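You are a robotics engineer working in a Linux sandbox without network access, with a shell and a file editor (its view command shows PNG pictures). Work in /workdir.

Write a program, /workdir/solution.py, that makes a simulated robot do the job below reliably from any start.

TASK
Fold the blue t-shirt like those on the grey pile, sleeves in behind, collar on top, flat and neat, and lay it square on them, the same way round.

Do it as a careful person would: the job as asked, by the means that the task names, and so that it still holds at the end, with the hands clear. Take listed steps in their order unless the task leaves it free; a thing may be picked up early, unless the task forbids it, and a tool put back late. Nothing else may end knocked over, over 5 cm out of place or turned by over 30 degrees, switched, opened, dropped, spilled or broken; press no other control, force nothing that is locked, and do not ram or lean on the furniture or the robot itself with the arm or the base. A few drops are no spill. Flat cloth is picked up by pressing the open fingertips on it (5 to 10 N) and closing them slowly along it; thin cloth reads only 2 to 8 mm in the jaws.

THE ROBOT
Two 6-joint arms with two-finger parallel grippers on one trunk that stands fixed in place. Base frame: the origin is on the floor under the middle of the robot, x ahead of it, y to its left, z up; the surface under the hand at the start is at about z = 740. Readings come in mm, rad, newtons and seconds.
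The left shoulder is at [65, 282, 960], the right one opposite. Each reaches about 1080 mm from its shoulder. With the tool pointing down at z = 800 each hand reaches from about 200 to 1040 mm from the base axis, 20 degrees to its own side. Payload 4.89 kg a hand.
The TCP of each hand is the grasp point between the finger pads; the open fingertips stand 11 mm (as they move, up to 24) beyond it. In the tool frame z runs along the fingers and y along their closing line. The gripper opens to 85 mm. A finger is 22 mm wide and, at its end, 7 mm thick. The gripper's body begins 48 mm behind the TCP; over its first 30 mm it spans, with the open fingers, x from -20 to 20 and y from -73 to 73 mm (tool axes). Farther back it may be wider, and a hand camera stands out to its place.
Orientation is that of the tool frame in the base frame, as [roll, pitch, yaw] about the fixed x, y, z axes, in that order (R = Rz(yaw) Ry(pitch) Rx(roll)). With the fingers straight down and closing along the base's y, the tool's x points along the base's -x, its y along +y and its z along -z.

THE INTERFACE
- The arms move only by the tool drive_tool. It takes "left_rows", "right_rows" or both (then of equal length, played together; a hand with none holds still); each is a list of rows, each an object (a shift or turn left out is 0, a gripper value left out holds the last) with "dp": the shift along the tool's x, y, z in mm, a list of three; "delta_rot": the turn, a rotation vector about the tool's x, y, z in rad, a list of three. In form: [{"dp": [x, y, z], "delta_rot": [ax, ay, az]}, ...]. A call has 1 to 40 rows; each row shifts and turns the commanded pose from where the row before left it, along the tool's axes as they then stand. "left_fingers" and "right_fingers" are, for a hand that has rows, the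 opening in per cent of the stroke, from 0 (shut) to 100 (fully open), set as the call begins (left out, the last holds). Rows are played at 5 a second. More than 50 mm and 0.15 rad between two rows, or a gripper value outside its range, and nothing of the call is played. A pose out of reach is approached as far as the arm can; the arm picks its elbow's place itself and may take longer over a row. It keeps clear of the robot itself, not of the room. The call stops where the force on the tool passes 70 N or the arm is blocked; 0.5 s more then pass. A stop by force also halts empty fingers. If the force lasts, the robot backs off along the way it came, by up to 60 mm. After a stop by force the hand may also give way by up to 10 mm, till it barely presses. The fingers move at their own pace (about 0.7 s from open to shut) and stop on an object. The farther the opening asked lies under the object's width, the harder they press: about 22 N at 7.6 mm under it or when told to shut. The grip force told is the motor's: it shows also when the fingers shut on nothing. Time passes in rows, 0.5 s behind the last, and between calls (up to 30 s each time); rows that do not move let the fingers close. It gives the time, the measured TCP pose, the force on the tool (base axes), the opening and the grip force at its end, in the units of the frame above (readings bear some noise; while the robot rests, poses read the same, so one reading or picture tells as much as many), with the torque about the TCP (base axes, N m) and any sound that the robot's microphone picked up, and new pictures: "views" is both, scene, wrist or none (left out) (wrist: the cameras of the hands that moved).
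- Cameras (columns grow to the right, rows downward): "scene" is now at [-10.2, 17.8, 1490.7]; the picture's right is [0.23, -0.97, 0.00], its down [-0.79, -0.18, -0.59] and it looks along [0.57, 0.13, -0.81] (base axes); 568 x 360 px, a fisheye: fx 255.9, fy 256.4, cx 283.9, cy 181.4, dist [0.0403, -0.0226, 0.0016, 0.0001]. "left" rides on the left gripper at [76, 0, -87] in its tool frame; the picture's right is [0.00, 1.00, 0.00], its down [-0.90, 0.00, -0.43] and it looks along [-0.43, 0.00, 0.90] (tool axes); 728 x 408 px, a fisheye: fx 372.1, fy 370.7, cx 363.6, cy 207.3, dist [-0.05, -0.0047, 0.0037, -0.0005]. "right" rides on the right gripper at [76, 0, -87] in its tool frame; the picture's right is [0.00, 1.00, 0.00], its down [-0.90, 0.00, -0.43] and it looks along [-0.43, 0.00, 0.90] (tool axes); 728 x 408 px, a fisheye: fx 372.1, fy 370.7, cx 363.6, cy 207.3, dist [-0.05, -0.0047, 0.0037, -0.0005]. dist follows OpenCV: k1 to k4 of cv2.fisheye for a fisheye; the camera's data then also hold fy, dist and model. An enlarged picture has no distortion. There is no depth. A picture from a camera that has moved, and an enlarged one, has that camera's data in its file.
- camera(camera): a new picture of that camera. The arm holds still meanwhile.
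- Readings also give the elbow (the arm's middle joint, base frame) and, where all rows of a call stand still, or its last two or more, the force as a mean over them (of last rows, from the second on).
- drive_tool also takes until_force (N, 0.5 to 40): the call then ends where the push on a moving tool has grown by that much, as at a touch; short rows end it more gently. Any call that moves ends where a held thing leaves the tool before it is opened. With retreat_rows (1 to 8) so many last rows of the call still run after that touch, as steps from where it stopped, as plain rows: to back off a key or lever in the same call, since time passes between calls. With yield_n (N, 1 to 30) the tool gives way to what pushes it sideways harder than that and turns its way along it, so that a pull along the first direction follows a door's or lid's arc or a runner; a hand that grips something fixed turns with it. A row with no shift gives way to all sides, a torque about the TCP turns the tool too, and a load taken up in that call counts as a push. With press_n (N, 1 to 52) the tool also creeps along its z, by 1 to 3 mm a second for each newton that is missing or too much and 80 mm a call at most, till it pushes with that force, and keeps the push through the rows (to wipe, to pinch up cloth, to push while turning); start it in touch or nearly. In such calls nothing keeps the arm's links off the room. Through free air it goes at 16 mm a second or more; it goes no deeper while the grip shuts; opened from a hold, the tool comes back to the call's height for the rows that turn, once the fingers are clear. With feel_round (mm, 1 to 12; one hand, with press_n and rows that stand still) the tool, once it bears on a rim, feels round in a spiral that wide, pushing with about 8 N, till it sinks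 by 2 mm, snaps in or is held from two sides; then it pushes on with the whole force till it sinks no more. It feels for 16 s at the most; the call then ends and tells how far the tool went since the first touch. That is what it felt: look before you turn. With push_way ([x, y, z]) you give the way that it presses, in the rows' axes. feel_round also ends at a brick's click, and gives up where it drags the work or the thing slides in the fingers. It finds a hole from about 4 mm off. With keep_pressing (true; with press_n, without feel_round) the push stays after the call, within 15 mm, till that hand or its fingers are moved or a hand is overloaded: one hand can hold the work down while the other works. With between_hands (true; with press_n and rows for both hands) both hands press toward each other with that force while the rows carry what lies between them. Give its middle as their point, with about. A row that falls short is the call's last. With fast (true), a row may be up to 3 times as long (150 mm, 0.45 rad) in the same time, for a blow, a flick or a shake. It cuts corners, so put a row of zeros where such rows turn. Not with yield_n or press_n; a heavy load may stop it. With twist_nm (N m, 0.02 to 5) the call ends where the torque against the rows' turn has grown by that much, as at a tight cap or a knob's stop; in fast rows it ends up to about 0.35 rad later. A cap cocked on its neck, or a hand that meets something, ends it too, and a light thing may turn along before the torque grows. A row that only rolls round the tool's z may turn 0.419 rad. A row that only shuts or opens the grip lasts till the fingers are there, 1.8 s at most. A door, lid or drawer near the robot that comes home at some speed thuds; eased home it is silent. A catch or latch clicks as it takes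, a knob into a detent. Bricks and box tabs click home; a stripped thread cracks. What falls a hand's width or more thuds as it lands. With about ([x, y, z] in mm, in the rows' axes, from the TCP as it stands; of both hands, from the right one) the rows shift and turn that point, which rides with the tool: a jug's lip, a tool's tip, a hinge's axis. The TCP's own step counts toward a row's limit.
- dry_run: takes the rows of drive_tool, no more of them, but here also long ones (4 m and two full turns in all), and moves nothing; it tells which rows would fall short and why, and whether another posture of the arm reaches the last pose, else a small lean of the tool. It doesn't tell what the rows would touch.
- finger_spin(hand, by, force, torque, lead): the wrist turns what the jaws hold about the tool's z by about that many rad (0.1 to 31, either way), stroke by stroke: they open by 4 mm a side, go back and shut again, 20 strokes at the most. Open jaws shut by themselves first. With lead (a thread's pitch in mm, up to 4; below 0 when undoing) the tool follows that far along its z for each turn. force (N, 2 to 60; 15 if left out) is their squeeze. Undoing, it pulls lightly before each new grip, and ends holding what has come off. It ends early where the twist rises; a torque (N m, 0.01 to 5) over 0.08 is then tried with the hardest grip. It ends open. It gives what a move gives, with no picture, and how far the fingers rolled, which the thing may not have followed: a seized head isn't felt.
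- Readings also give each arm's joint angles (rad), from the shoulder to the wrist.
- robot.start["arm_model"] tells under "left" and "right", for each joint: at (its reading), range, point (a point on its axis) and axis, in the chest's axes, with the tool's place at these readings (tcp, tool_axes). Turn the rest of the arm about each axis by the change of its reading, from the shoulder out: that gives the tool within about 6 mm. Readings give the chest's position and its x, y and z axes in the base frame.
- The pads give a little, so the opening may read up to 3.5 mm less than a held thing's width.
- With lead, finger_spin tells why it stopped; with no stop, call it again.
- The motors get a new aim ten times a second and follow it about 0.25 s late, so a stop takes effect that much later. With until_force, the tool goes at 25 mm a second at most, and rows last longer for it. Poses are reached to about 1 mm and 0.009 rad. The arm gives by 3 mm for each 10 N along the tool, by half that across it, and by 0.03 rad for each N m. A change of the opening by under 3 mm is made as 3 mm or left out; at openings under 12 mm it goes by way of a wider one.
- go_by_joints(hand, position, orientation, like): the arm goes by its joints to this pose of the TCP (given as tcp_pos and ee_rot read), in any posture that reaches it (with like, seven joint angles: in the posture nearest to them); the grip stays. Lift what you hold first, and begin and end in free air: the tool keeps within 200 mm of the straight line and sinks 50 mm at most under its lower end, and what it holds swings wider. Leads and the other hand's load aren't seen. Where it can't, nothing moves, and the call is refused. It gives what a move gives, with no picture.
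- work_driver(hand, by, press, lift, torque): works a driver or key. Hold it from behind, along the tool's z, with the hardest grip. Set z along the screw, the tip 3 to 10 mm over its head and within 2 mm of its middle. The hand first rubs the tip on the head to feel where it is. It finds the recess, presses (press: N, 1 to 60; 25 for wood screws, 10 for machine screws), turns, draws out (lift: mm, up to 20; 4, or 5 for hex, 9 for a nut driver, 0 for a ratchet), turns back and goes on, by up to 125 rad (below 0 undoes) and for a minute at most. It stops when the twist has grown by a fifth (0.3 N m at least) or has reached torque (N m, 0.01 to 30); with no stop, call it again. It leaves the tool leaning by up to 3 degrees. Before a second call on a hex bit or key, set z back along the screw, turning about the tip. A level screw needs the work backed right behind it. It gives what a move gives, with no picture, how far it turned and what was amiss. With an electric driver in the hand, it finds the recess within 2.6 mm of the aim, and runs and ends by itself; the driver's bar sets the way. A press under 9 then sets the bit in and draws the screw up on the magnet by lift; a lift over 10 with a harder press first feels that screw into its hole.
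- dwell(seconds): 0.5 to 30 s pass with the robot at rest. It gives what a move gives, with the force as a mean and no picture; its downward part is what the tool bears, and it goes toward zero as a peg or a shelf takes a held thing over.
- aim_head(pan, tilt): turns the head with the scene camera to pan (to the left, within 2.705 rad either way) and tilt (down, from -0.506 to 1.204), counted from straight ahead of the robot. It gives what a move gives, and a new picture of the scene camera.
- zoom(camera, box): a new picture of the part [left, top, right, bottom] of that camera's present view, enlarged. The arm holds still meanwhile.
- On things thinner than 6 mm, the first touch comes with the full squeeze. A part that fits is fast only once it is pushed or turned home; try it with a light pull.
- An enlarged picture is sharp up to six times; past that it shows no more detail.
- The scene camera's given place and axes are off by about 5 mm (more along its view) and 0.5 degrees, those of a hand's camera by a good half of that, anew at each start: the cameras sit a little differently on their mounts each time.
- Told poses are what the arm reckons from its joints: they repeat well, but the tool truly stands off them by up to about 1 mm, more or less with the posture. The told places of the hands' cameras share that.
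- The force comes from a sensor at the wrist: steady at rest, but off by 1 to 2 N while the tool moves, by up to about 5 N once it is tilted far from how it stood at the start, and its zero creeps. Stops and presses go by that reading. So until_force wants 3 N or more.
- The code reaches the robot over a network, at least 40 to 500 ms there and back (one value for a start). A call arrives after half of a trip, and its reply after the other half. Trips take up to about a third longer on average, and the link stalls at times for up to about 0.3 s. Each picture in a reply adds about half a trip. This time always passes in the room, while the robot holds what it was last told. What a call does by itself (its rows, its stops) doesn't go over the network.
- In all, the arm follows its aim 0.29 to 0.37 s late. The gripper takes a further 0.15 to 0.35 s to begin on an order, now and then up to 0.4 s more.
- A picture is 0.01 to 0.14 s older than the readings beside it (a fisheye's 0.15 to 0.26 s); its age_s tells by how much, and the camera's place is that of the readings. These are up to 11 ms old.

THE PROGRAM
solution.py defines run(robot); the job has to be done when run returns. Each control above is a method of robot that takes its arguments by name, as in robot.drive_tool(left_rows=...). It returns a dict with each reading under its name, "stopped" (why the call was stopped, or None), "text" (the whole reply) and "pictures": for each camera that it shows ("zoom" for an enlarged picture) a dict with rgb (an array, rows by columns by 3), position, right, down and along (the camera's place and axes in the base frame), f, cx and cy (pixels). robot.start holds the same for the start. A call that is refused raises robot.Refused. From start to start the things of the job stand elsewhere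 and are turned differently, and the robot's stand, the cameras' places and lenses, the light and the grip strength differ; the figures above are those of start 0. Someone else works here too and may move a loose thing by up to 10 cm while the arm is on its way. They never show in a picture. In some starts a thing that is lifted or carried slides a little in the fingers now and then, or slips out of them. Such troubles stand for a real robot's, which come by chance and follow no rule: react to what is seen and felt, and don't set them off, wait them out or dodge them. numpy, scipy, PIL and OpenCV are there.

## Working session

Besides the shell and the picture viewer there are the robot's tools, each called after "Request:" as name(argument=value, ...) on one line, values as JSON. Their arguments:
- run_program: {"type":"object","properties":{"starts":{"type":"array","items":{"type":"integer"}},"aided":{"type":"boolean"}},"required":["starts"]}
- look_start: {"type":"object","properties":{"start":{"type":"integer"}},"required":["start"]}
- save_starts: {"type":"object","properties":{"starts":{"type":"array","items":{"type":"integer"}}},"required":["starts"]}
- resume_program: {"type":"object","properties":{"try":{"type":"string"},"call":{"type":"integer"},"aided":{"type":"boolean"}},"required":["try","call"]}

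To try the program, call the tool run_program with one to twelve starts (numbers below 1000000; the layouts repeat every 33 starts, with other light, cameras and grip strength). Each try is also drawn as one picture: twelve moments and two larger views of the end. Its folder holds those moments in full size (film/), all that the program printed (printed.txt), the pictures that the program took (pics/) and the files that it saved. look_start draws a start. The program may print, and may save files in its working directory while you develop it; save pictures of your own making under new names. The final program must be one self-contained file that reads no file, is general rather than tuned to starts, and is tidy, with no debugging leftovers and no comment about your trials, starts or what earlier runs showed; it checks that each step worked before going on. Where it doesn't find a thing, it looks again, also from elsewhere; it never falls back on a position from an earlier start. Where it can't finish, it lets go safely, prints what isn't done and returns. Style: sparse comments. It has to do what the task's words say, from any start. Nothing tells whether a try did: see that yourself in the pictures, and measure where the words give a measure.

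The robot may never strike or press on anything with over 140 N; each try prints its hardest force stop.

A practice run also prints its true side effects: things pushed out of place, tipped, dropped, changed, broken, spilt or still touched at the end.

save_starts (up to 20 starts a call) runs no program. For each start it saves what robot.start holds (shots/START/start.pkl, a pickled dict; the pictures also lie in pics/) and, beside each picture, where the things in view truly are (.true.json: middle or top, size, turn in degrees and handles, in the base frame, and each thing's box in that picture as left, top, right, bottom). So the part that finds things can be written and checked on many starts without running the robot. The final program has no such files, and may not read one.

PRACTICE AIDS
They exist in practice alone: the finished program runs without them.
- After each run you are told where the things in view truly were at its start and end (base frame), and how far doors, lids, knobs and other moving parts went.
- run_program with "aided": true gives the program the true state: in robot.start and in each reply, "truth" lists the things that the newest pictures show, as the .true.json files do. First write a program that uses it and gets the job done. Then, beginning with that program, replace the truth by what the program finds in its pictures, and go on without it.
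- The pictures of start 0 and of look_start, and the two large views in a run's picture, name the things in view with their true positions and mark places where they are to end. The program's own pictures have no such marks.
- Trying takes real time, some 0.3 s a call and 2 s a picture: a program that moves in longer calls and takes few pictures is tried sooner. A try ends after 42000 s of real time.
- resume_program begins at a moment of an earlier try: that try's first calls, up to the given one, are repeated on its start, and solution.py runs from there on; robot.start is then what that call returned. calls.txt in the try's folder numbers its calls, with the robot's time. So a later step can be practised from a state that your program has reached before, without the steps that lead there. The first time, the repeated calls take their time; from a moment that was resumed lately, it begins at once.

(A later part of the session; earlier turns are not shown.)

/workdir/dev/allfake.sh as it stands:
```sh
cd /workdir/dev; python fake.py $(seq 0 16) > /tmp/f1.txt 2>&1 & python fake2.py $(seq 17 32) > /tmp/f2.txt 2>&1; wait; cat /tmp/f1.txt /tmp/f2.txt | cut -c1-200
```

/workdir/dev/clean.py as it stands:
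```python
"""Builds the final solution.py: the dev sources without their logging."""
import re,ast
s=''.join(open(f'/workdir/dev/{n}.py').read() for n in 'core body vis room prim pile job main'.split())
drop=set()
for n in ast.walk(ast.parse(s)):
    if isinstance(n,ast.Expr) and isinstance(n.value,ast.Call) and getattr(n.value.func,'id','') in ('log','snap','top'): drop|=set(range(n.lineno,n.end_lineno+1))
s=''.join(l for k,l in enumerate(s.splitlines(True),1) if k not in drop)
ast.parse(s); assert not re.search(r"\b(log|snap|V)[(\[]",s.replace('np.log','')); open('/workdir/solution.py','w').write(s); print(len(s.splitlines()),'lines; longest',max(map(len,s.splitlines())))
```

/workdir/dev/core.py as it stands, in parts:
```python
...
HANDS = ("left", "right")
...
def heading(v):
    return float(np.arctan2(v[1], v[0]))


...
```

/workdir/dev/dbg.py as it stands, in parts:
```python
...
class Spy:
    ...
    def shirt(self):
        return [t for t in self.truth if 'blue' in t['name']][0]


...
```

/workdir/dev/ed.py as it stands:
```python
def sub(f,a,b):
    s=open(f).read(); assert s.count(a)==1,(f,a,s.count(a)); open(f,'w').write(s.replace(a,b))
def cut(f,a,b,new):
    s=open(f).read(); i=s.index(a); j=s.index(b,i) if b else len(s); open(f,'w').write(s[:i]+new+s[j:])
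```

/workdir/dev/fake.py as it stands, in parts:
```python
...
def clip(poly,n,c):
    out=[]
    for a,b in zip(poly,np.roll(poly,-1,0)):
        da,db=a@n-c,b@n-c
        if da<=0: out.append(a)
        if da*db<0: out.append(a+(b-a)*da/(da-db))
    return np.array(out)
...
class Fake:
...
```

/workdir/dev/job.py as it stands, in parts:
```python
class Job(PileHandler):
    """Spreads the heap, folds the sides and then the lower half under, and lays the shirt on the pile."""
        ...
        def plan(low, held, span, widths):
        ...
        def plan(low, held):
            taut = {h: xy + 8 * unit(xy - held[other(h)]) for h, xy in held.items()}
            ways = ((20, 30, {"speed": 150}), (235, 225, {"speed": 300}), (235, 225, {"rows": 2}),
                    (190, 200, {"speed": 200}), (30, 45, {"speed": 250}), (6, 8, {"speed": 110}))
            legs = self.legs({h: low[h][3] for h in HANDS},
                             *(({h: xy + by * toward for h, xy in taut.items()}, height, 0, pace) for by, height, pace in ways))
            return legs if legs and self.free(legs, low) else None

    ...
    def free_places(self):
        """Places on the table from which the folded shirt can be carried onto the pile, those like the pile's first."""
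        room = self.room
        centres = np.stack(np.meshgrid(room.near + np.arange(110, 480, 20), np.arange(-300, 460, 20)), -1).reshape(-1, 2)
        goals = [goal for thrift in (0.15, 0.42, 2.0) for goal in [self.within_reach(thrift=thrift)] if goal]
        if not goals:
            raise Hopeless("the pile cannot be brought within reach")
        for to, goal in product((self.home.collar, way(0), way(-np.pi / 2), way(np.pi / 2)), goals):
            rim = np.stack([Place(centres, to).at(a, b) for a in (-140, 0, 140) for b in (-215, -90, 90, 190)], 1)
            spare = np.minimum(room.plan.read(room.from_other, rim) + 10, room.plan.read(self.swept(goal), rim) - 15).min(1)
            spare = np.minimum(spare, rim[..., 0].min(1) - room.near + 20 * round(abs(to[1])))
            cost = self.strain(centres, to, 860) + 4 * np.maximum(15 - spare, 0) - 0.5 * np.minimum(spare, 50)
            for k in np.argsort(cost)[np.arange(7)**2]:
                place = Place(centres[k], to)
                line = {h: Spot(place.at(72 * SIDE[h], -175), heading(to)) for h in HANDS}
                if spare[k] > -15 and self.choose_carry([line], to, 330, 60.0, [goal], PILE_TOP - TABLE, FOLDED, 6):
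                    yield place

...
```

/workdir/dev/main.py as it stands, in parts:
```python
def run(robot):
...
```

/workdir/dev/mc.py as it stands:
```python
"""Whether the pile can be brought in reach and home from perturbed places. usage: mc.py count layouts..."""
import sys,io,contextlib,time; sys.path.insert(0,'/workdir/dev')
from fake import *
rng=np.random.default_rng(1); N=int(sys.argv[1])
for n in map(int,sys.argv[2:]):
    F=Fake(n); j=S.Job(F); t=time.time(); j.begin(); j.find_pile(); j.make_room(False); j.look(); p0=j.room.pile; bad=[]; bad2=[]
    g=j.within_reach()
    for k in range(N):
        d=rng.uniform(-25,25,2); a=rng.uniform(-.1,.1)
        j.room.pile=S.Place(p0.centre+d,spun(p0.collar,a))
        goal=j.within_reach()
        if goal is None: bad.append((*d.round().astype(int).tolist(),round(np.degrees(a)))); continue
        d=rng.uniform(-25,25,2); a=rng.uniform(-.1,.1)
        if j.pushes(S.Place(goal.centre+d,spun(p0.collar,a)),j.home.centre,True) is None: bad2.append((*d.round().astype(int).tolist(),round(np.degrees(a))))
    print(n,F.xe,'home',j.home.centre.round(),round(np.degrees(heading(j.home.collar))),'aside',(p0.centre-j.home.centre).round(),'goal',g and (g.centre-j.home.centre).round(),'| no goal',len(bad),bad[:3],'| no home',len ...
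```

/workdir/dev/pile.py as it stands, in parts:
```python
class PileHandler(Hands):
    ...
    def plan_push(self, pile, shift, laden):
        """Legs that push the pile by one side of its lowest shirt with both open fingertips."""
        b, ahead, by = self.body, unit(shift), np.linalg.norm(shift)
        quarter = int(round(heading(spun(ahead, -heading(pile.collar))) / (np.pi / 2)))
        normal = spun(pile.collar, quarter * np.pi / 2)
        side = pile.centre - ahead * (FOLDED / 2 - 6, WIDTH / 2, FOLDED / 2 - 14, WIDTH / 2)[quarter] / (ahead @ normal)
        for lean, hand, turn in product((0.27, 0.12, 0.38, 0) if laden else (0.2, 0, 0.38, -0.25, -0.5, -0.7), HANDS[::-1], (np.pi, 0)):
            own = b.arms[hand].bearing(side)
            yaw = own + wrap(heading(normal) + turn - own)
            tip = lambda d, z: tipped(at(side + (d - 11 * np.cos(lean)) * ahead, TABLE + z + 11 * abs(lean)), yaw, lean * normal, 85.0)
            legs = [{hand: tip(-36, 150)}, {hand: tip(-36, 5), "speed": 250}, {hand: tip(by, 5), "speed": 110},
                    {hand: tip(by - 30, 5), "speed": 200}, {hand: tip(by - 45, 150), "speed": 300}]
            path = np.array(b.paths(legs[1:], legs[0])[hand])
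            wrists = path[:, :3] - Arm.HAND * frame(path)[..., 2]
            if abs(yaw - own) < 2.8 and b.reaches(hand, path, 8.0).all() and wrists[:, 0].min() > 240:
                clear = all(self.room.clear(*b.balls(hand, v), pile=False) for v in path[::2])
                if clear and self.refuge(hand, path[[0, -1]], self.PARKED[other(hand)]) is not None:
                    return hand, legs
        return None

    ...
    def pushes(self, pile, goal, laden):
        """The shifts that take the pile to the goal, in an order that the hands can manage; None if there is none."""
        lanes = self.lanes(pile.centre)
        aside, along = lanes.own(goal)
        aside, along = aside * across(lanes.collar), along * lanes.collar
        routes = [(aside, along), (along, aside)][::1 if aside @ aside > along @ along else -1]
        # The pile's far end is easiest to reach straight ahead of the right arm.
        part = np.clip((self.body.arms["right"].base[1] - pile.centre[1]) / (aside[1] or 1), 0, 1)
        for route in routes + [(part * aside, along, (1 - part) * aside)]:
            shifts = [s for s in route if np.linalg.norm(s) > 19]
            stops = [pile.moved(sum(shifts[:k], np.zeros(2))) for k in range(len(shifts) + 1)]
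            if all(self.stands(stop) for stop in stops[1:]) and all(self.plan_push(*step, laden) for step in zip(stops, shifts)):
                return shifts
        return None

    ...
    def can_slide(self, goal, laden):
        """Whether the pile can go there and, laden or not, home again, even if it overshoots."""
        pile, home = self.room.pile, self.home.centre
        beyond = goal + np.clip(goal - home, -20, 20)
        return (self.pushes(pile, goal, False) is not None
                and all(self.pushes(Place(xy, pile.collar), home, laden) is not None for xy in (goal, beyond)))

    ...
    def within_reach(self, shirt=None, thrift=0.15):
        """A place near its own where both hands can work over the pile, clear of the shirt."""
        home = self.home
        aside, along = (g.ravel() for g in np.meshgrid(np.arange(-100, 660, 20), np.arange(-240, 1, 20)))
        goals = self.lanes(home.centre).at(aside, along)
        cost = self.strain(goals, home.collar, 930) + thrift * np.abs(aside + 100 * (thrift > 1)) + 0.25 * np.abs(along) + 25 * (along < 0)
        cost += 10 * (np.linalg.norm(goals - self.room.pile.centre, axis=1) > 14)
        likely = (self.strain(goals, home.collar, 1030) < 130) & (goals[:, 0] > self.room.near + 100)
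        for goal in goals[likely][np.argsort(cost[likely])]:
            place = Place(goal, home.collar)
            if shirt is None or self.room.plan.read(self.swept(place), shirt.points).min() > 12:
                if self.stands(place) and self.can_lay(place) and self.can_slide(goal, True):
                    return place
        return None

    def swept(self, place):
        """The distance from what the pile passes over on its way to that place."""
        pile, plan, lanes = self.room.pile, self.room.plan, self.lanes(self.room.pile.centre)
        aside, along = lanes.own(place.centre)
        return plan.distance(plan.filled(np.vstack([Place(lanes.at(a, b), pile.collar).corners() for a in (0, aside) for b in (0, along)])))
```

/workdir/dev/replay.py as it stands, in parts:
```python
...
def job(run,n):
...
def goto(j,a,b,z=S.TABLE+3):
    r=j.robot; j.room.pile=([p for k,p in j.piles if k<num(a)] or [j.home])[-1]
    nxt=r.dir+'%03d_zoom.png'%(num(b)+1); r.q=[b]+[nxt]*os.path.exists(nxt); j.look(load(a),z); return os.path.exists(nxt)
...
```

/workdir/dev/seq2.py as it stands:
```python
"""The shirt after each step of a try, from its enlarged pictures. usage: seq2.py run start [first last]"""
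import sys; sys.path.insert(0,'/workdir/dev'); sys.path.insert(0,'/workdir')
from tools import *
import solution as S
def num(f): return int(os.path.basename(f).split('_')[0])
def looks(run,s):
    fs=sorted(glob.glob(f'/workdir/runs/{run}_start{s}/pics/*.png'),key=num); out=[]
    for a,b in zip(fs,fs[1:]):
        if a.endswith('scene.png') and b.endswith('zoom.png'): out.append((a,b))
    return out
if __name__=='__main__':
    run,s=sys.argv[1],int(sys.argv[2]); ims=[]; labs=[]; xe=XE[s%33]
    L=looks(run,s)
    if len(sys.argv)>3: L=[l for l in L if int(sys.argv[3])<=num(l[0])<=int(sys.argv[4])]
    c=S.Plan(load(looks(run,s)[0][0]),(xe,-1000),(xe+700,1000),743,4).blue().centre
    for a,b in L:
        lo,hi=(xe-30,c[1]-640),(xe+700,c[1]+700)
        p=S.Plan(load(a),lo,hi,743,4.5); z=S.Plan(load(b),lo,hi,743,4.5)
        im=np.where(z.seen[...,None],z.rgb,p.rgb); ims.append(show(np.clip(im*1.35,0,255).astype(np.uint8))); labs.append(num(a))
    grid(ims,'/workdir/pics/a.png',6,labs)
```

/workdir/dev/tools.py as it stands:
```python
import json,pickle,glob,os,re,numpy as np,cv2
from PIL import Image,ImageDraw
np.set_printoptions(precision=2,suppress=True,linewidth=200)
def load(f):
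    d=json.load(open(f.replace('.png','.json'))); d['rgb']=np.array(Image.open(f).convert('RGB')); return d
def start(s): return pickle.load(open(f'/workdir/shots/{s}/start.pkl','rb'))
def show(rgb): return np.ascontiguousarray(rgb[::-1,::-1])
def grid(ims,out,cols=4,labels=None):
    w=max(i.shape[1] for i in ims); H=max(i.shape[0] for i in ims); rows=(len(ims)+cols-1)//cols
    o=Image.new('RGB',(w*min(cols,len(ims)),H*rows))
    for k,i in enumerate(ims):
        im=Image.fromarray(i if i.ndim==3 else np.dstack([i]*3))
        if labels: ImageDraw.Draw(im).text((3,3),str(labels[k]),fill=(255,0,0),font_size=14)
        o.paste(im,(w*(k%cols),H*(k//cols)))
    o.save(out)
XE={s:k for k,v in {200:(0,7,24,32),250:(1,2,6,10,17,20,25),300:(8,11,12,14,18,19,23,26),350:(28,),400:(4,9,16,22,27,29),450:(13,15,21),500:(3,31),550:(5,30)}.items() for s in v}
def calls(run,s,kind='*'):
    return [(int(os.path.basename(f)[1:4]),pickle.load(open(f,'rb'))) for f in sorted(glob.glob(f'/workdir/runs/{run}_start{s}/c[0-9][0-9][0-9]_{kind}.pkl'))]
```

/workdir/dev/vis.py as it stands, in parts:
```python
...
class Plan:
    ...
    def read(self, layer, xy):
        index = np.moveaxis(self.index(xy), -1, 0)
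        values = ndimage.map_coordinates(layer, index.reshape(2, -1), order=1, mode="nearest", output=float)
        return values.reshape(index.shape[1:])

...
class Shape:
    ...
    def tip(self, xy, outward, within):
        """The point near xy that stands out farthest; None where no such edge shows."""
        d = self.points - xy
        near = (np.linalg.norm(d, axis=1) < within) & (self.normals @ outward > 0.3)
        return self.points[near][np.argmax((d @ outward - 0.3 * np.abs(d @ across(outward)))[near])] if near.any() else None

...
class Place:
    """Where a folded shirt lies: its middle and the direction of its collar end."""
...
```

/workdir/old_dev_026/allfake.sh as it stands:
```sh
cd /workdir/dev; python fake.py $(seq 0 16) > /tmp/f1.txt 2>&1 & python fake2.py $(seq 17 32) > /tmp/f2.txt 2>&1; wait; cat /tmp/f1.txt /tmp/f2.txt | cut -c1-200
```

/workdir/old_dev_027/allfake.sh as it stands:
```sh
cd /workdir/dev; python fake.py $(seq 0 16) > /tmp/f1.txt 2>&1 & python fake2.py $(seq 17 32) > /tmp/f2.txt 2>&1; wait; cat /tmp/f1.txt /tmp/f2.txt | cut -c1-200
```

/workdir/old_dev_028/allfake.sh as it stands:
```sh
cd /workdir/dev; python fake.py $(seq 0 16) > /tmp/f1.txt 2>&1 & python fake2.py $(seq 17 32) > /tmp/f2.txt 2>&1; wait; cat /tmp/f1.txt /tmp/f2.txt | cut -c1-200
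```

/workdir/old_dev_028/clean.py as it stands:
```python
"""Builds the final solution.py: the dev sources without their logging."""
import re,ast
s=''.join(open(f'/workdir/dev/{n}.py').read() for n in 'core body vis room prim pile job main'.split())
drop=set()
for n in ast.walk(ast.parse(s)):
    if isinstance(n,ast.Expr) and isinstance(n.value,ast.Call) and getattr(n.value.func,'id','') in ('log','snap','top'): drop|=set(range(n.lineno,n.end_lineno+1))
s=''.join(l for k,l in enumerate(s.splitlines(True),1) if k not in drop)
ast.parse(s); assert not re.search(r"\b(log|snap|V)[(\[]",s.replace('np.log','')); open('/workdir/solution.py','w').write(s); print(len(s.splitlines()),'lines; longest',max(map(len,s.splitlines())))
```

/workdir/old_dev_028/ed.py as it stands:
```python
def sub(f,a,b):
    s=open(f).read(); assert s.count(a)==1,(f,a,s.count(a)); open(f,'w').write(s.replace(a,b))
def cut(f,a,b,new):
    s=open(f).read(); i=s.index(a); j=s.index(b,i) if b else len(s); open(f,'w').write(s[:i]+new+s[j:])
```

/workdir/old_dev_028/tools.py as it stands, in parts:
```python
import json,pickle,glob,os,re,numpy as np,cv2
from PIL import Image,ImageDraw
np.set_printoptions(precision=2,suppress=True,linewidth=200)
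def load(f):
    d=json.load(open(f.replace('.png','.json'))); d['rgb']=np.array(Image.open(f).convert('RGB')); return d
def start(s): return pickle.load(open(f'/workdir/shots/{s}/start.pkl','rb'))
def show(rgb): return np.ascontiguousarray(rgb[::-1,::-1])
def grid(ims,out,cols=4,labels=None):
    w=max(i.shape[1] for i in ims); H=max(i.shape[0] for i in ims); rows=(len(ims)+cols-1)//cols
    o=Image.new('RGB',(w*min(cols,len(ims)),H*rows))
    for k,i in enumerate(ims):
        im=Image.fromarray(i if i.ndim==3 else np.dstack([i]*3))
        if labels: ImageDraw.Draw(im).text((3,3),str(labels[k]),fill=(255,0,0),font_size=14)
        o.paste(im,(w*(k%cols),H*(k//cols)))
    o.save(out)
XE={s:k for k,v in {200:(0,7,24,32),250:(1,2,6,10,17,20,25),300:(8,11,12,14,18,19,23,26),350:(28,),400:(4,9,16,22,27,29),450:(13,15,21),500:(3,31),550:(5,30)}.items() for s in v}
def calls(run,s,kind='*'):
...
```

```bash
cd /workdir/dev && python - <<'E'
from ed import *
sub('pile.py','''        for lean, hand, turn in product((0.27, 0.12, 0.38, 0) if laden else (0.2, 0, 0.38, -0.25, -0.5, -0.7), HANDS[::-1], (np.pi, 0)):
''','''        leans = (0.27, 0.12, 0.38, 0) if laden else (0.2, 0, 0.38, -0.25, -0.5, -0.7)
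        for (gap, over), lean, hand, turn in product(((36, -36), (16, 10)), leans, HANDS[::-1], (np.pi, 0)):
''')
sub('pile.py','''[{hand: tip(-36, 150)}, {hand: tip(-36, 5), "speed": 250}''','''[{hand: tip(over, 150)}, {hand: tip(-gap, 5), "speed": 250}''')
sub('pile.py','''        for route in routes + [(part * aside, along, (1 - part) * aside)]:
            shifts = [s for s in route if np.linalg.norm(s) > 19]
''','''        routes.append((part * aside, along, (1 - part) * aside))
        if abs(np.sin(2 * (heading(aside + along) - heading(pile.collar)))) < 0.56:
            routes.append((aside + along,))
        for least, route in product((19, 33), routes):
            shifts = [s for s in route if np.linalg.norm(s) > least]
''')
sub('pile.py','''        beyond = goal + np.clip(goal - home, -20, 20)
        return (self.pushes(pile, goal, False) is not None
                and all(self.pushes(Place(xy, pile.collar), home, laden) is not None for xy in (goal, beyond)))''','''        beyond = goal + np.clip(goal - home, -40, 40)
        return (self.pushes(pile, goal, False) is not None
                and all(self.pushes(Place(xy, pile.collar), home, laden) is not None for xy in (goal, beyond, beyond + [20, 0])))''')
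E
python clean.py; (python mc.py 20 $(seq 0 16) > /tmp/m1.txt 2>&1 &  python mc.py 20 $(seq 17 32) > /tmp/m2.txt 2>&1; wait); cat /tmp/m1.txt /tmp/m2.txt
```

```text
1615 lines; longest 157
0 200 home [ 464. -471.] -11 aside [0. 0.] goal [  0. 380.] | no goal 0 [] | no home 0 [] 3s
1 250 home [ 506. -904.] 6 aside [0. 0.] goal [  0. 560.] | no goal 0 [] | no home 0 [] 2s
2 250 home [ 562. -281.] -3 aside [  -0. -192.] goal [ 0. 80.] | no goal 0 [] | no home 0 [] 3s
3 500 home [ 755. -231.] 2 aside [   0. -189.] goal [-80. 120.] | no goal 0 [] | no home 0 [] 3s
4 400 home [ 655. -365.] -1 aside [   0. -157.] goal [  0. 240.] | no goal 0 [] | no home 0 [] 3s
5 550 home [ 854. -547.] -1 aside [ -0. -66.] goal [-180.  460.] | no goal 0 [] | no home 0 [] 6s
6 250 home [ 502. -377.] 5 aside [  0. -48.] goal [  0. 280.] | no goal 0 [] | no home 0 [] 3s
7 200 home [ 518. -415.] 3 aside [  -0. -103.] goal [  0. 300.] | no goal 0 [] | no home 0 [] 3s
8 300 home [ 507. -428.] 1 aside [  0. -86.] goal [  0. 320.] | no goal 0 [] | no home 0 [] 3s
9 400 home [ 641. -304.] -17 aside [  -0. -191.] goal [  0. 240.] | no goal 0 [] | no home 0 [] 2s
10 250 home [ 470. -469.] -2 aside [ -0. -49.] goal [  0. 400.] | no goal 0 [] | no home 0 [] 3s
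11 300 home [ 600. -332.] -10 aside [  -0. -172.] goal [  0. 180.] | no goal 0 [] | no home 0 [] 3s
12 300 home [ 548. -386.] -12 aside [   0. -118.] goal [  0. 200.] | no goal 0 [] | no home 0 [] 2s
13 450 home [ 738. -446.] 2 aside [   0. -120.] goal [-60. 340.] | no goal 0 [] | no home 0 [] 3s
14 300 home [ 561. -363.] 6 aside [ -0. -72.] goal [  0. 160.] | no goal 0 [] | no home 0 [] 2s
15 450 home [ 690. -412.] 1 aside [  -0. -107.] goal [  0. 340.] | no goal 0 [] | no home 0 [] 3s
16 400 home [ 651. -395.] 21 aside [  7. -98.] goal [ -8. 120.] | no goal 0 [] | no home 0 [] 3s
17 250 home [ 565. -441.] -2 aside [ -0. -80.] goal [  0. 220.] | no goal 0 [] | no home 0 [] 3s
18 300 home [ 560. -343.] -6 aside [   0. -171.] goal [  0. 140.] | no goal 0 [] | no home 0 [] 2s
19 300 home [ 597. -389.] 3 aside [   0. -133.] goal [  0. 160.] | no goal 0 [] | no home 0 [] 3s
20 250 home [ 574. -456.] 8 aside [ -0. -57.] goal [  0. 180.] | no goal 0 [] | no home 0 [] 2s
21 450 home [ 743. -504.] 8 aside [0. 0.] goal [-80. 340.] | no goal 0 [] | no home 0 [] 3s
22 400 home [ 623. -301.] 2 aside [  -0. -220.] goal [  0. 120.] | no goal 0 [] | no home 0 [] 3s
23 300 home [ 586. -332.] 0 aside [   0. -183.] goal [  0. 100.] | no goal 0 [] | no home 0 [] 3s
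24 200 home [ 405. -235.] -2 aside [  -0. -199.] goal [  0. 200.] | no goal 0 [] | no home 0 [] 3s
25 250 home [ 563. -209.] -4 aside [   0. -166.] goal [0. 0.] | no goal 0 [] | no home 0 [] 2s
26 300 home [ 578. -318.] -12 aside [  -0. -187.] goal [  0. 140.] | no goal 0 [] | no home 0 [] 2s
27 400 home [ 696. -367.] -17 aside [  -0. -130.] goal [  0. 400.] | no goal 0 [] | no home 0 [] 3s
28 350 home [ 632. -501.] 22 aside [0. 0.] goal [-16. 199.] | no goal 0 [] | no home 0 [] 2s
29 400 home [ 674. -374.] -17 aside [  -0. -129.] goal [  0. 360.] | no goal 0 [] | no home 0 [] 3s
30 550 home [ 845. -222.] -10 aside [  -0. -152.] goal [-180.  160.] | no goal 0 [] | no home 0 [] 4s
31 500 home [ 836. -656.] -17 aside [ -0. -60.] goal [-200.  580.] | no goal 0 [] | no home 0 [] 4s
32 200 home [ 526. -314.] 13 aside [   0. -200.] goal [  0. 180.] | no goal 0 [] | no home 0 [] 2s
```

```bash
cd /workdir/dev && cat > mc3.py <<'E'
import sys; sys.path.insert(0,'/workdir/dev')
from replay import *
import time
for n in map(int,sys.argv[2:]):
    j=job(sys.argv[1],n); L=looks(sys.argv[1],n); print(n,'near',j.room.near,'far',j.room.far,'right',j.room.right,[(k,p.centre.round().tolist(),round(np.degrees(S.heading(p.collar)))) for k,p in j.piles])
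    goto(j,*L[-1]); t=time.time(); g=j.within_reach(); print('  pile',j.room.pile.centre.round(),'goal',g and g.centre.round(),round(time.time()-t,1))
    if g: print('  there',[s.round() for s in j.pushes(j.room.pile,g.centre,False)],'home',[s.round() for s in j.pushes(g,j.home.centre,True)])
E
python mc3.py 028 100 129 104 2>&1 | cut -c1-400
```

```text
100 near 248.52978515625 far 920.52978515625 right -1184.614013671875 [(5, [517.0, -900.0], 5), (117, [518.0, -900.0], 5), (124, [510.0, -324.0], 7)]
  pile [ 510. -324.] goal [ 517. -320.] 0.1
  there [] home [array([   0., -580.])]
129 near 548.4178466796875 far 1232.4178466796875 right -608.2811279296875 [(5, [851.0, -217.0], -11), (13, [857.0, -305.0], -10), (166, [853.0, -209.0], -10)]
  pile [ 857. -305.] goal [651. -77.] 0.1
  there [array([-206.,   -0.]), array([ -0., 228.])] home [array([200.,   0.]), array([   0., -140.])]
104 near 546.8065185546875 far 1234.8065185546875 right -910.38134765625 [(5, [859.0, -546.0], -2), (13, [860.0, -628.0], 0), (161, [862.0, -628.0], 0), (168, [856.0, -422.0], 1), (174, [641.0, -425.0], 1), (181, [638.0, -109.0], 2), (188, [649.0, -107.0], 3), (399, [828.0, -640.0], 3), (405, [639.0, -642.0], 2), (411, [636.0, -190.0], 4), (417, [650.0, -189.0], 4), (705, [833.0, -543.0], 6), (711
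  pile [ 650. -189.] goal [679. -86.] 0.1
  there [array([ -0., 103.]), array([29.,  0.])] home [array([   0., -460.]), array([180.,   0.])]
```

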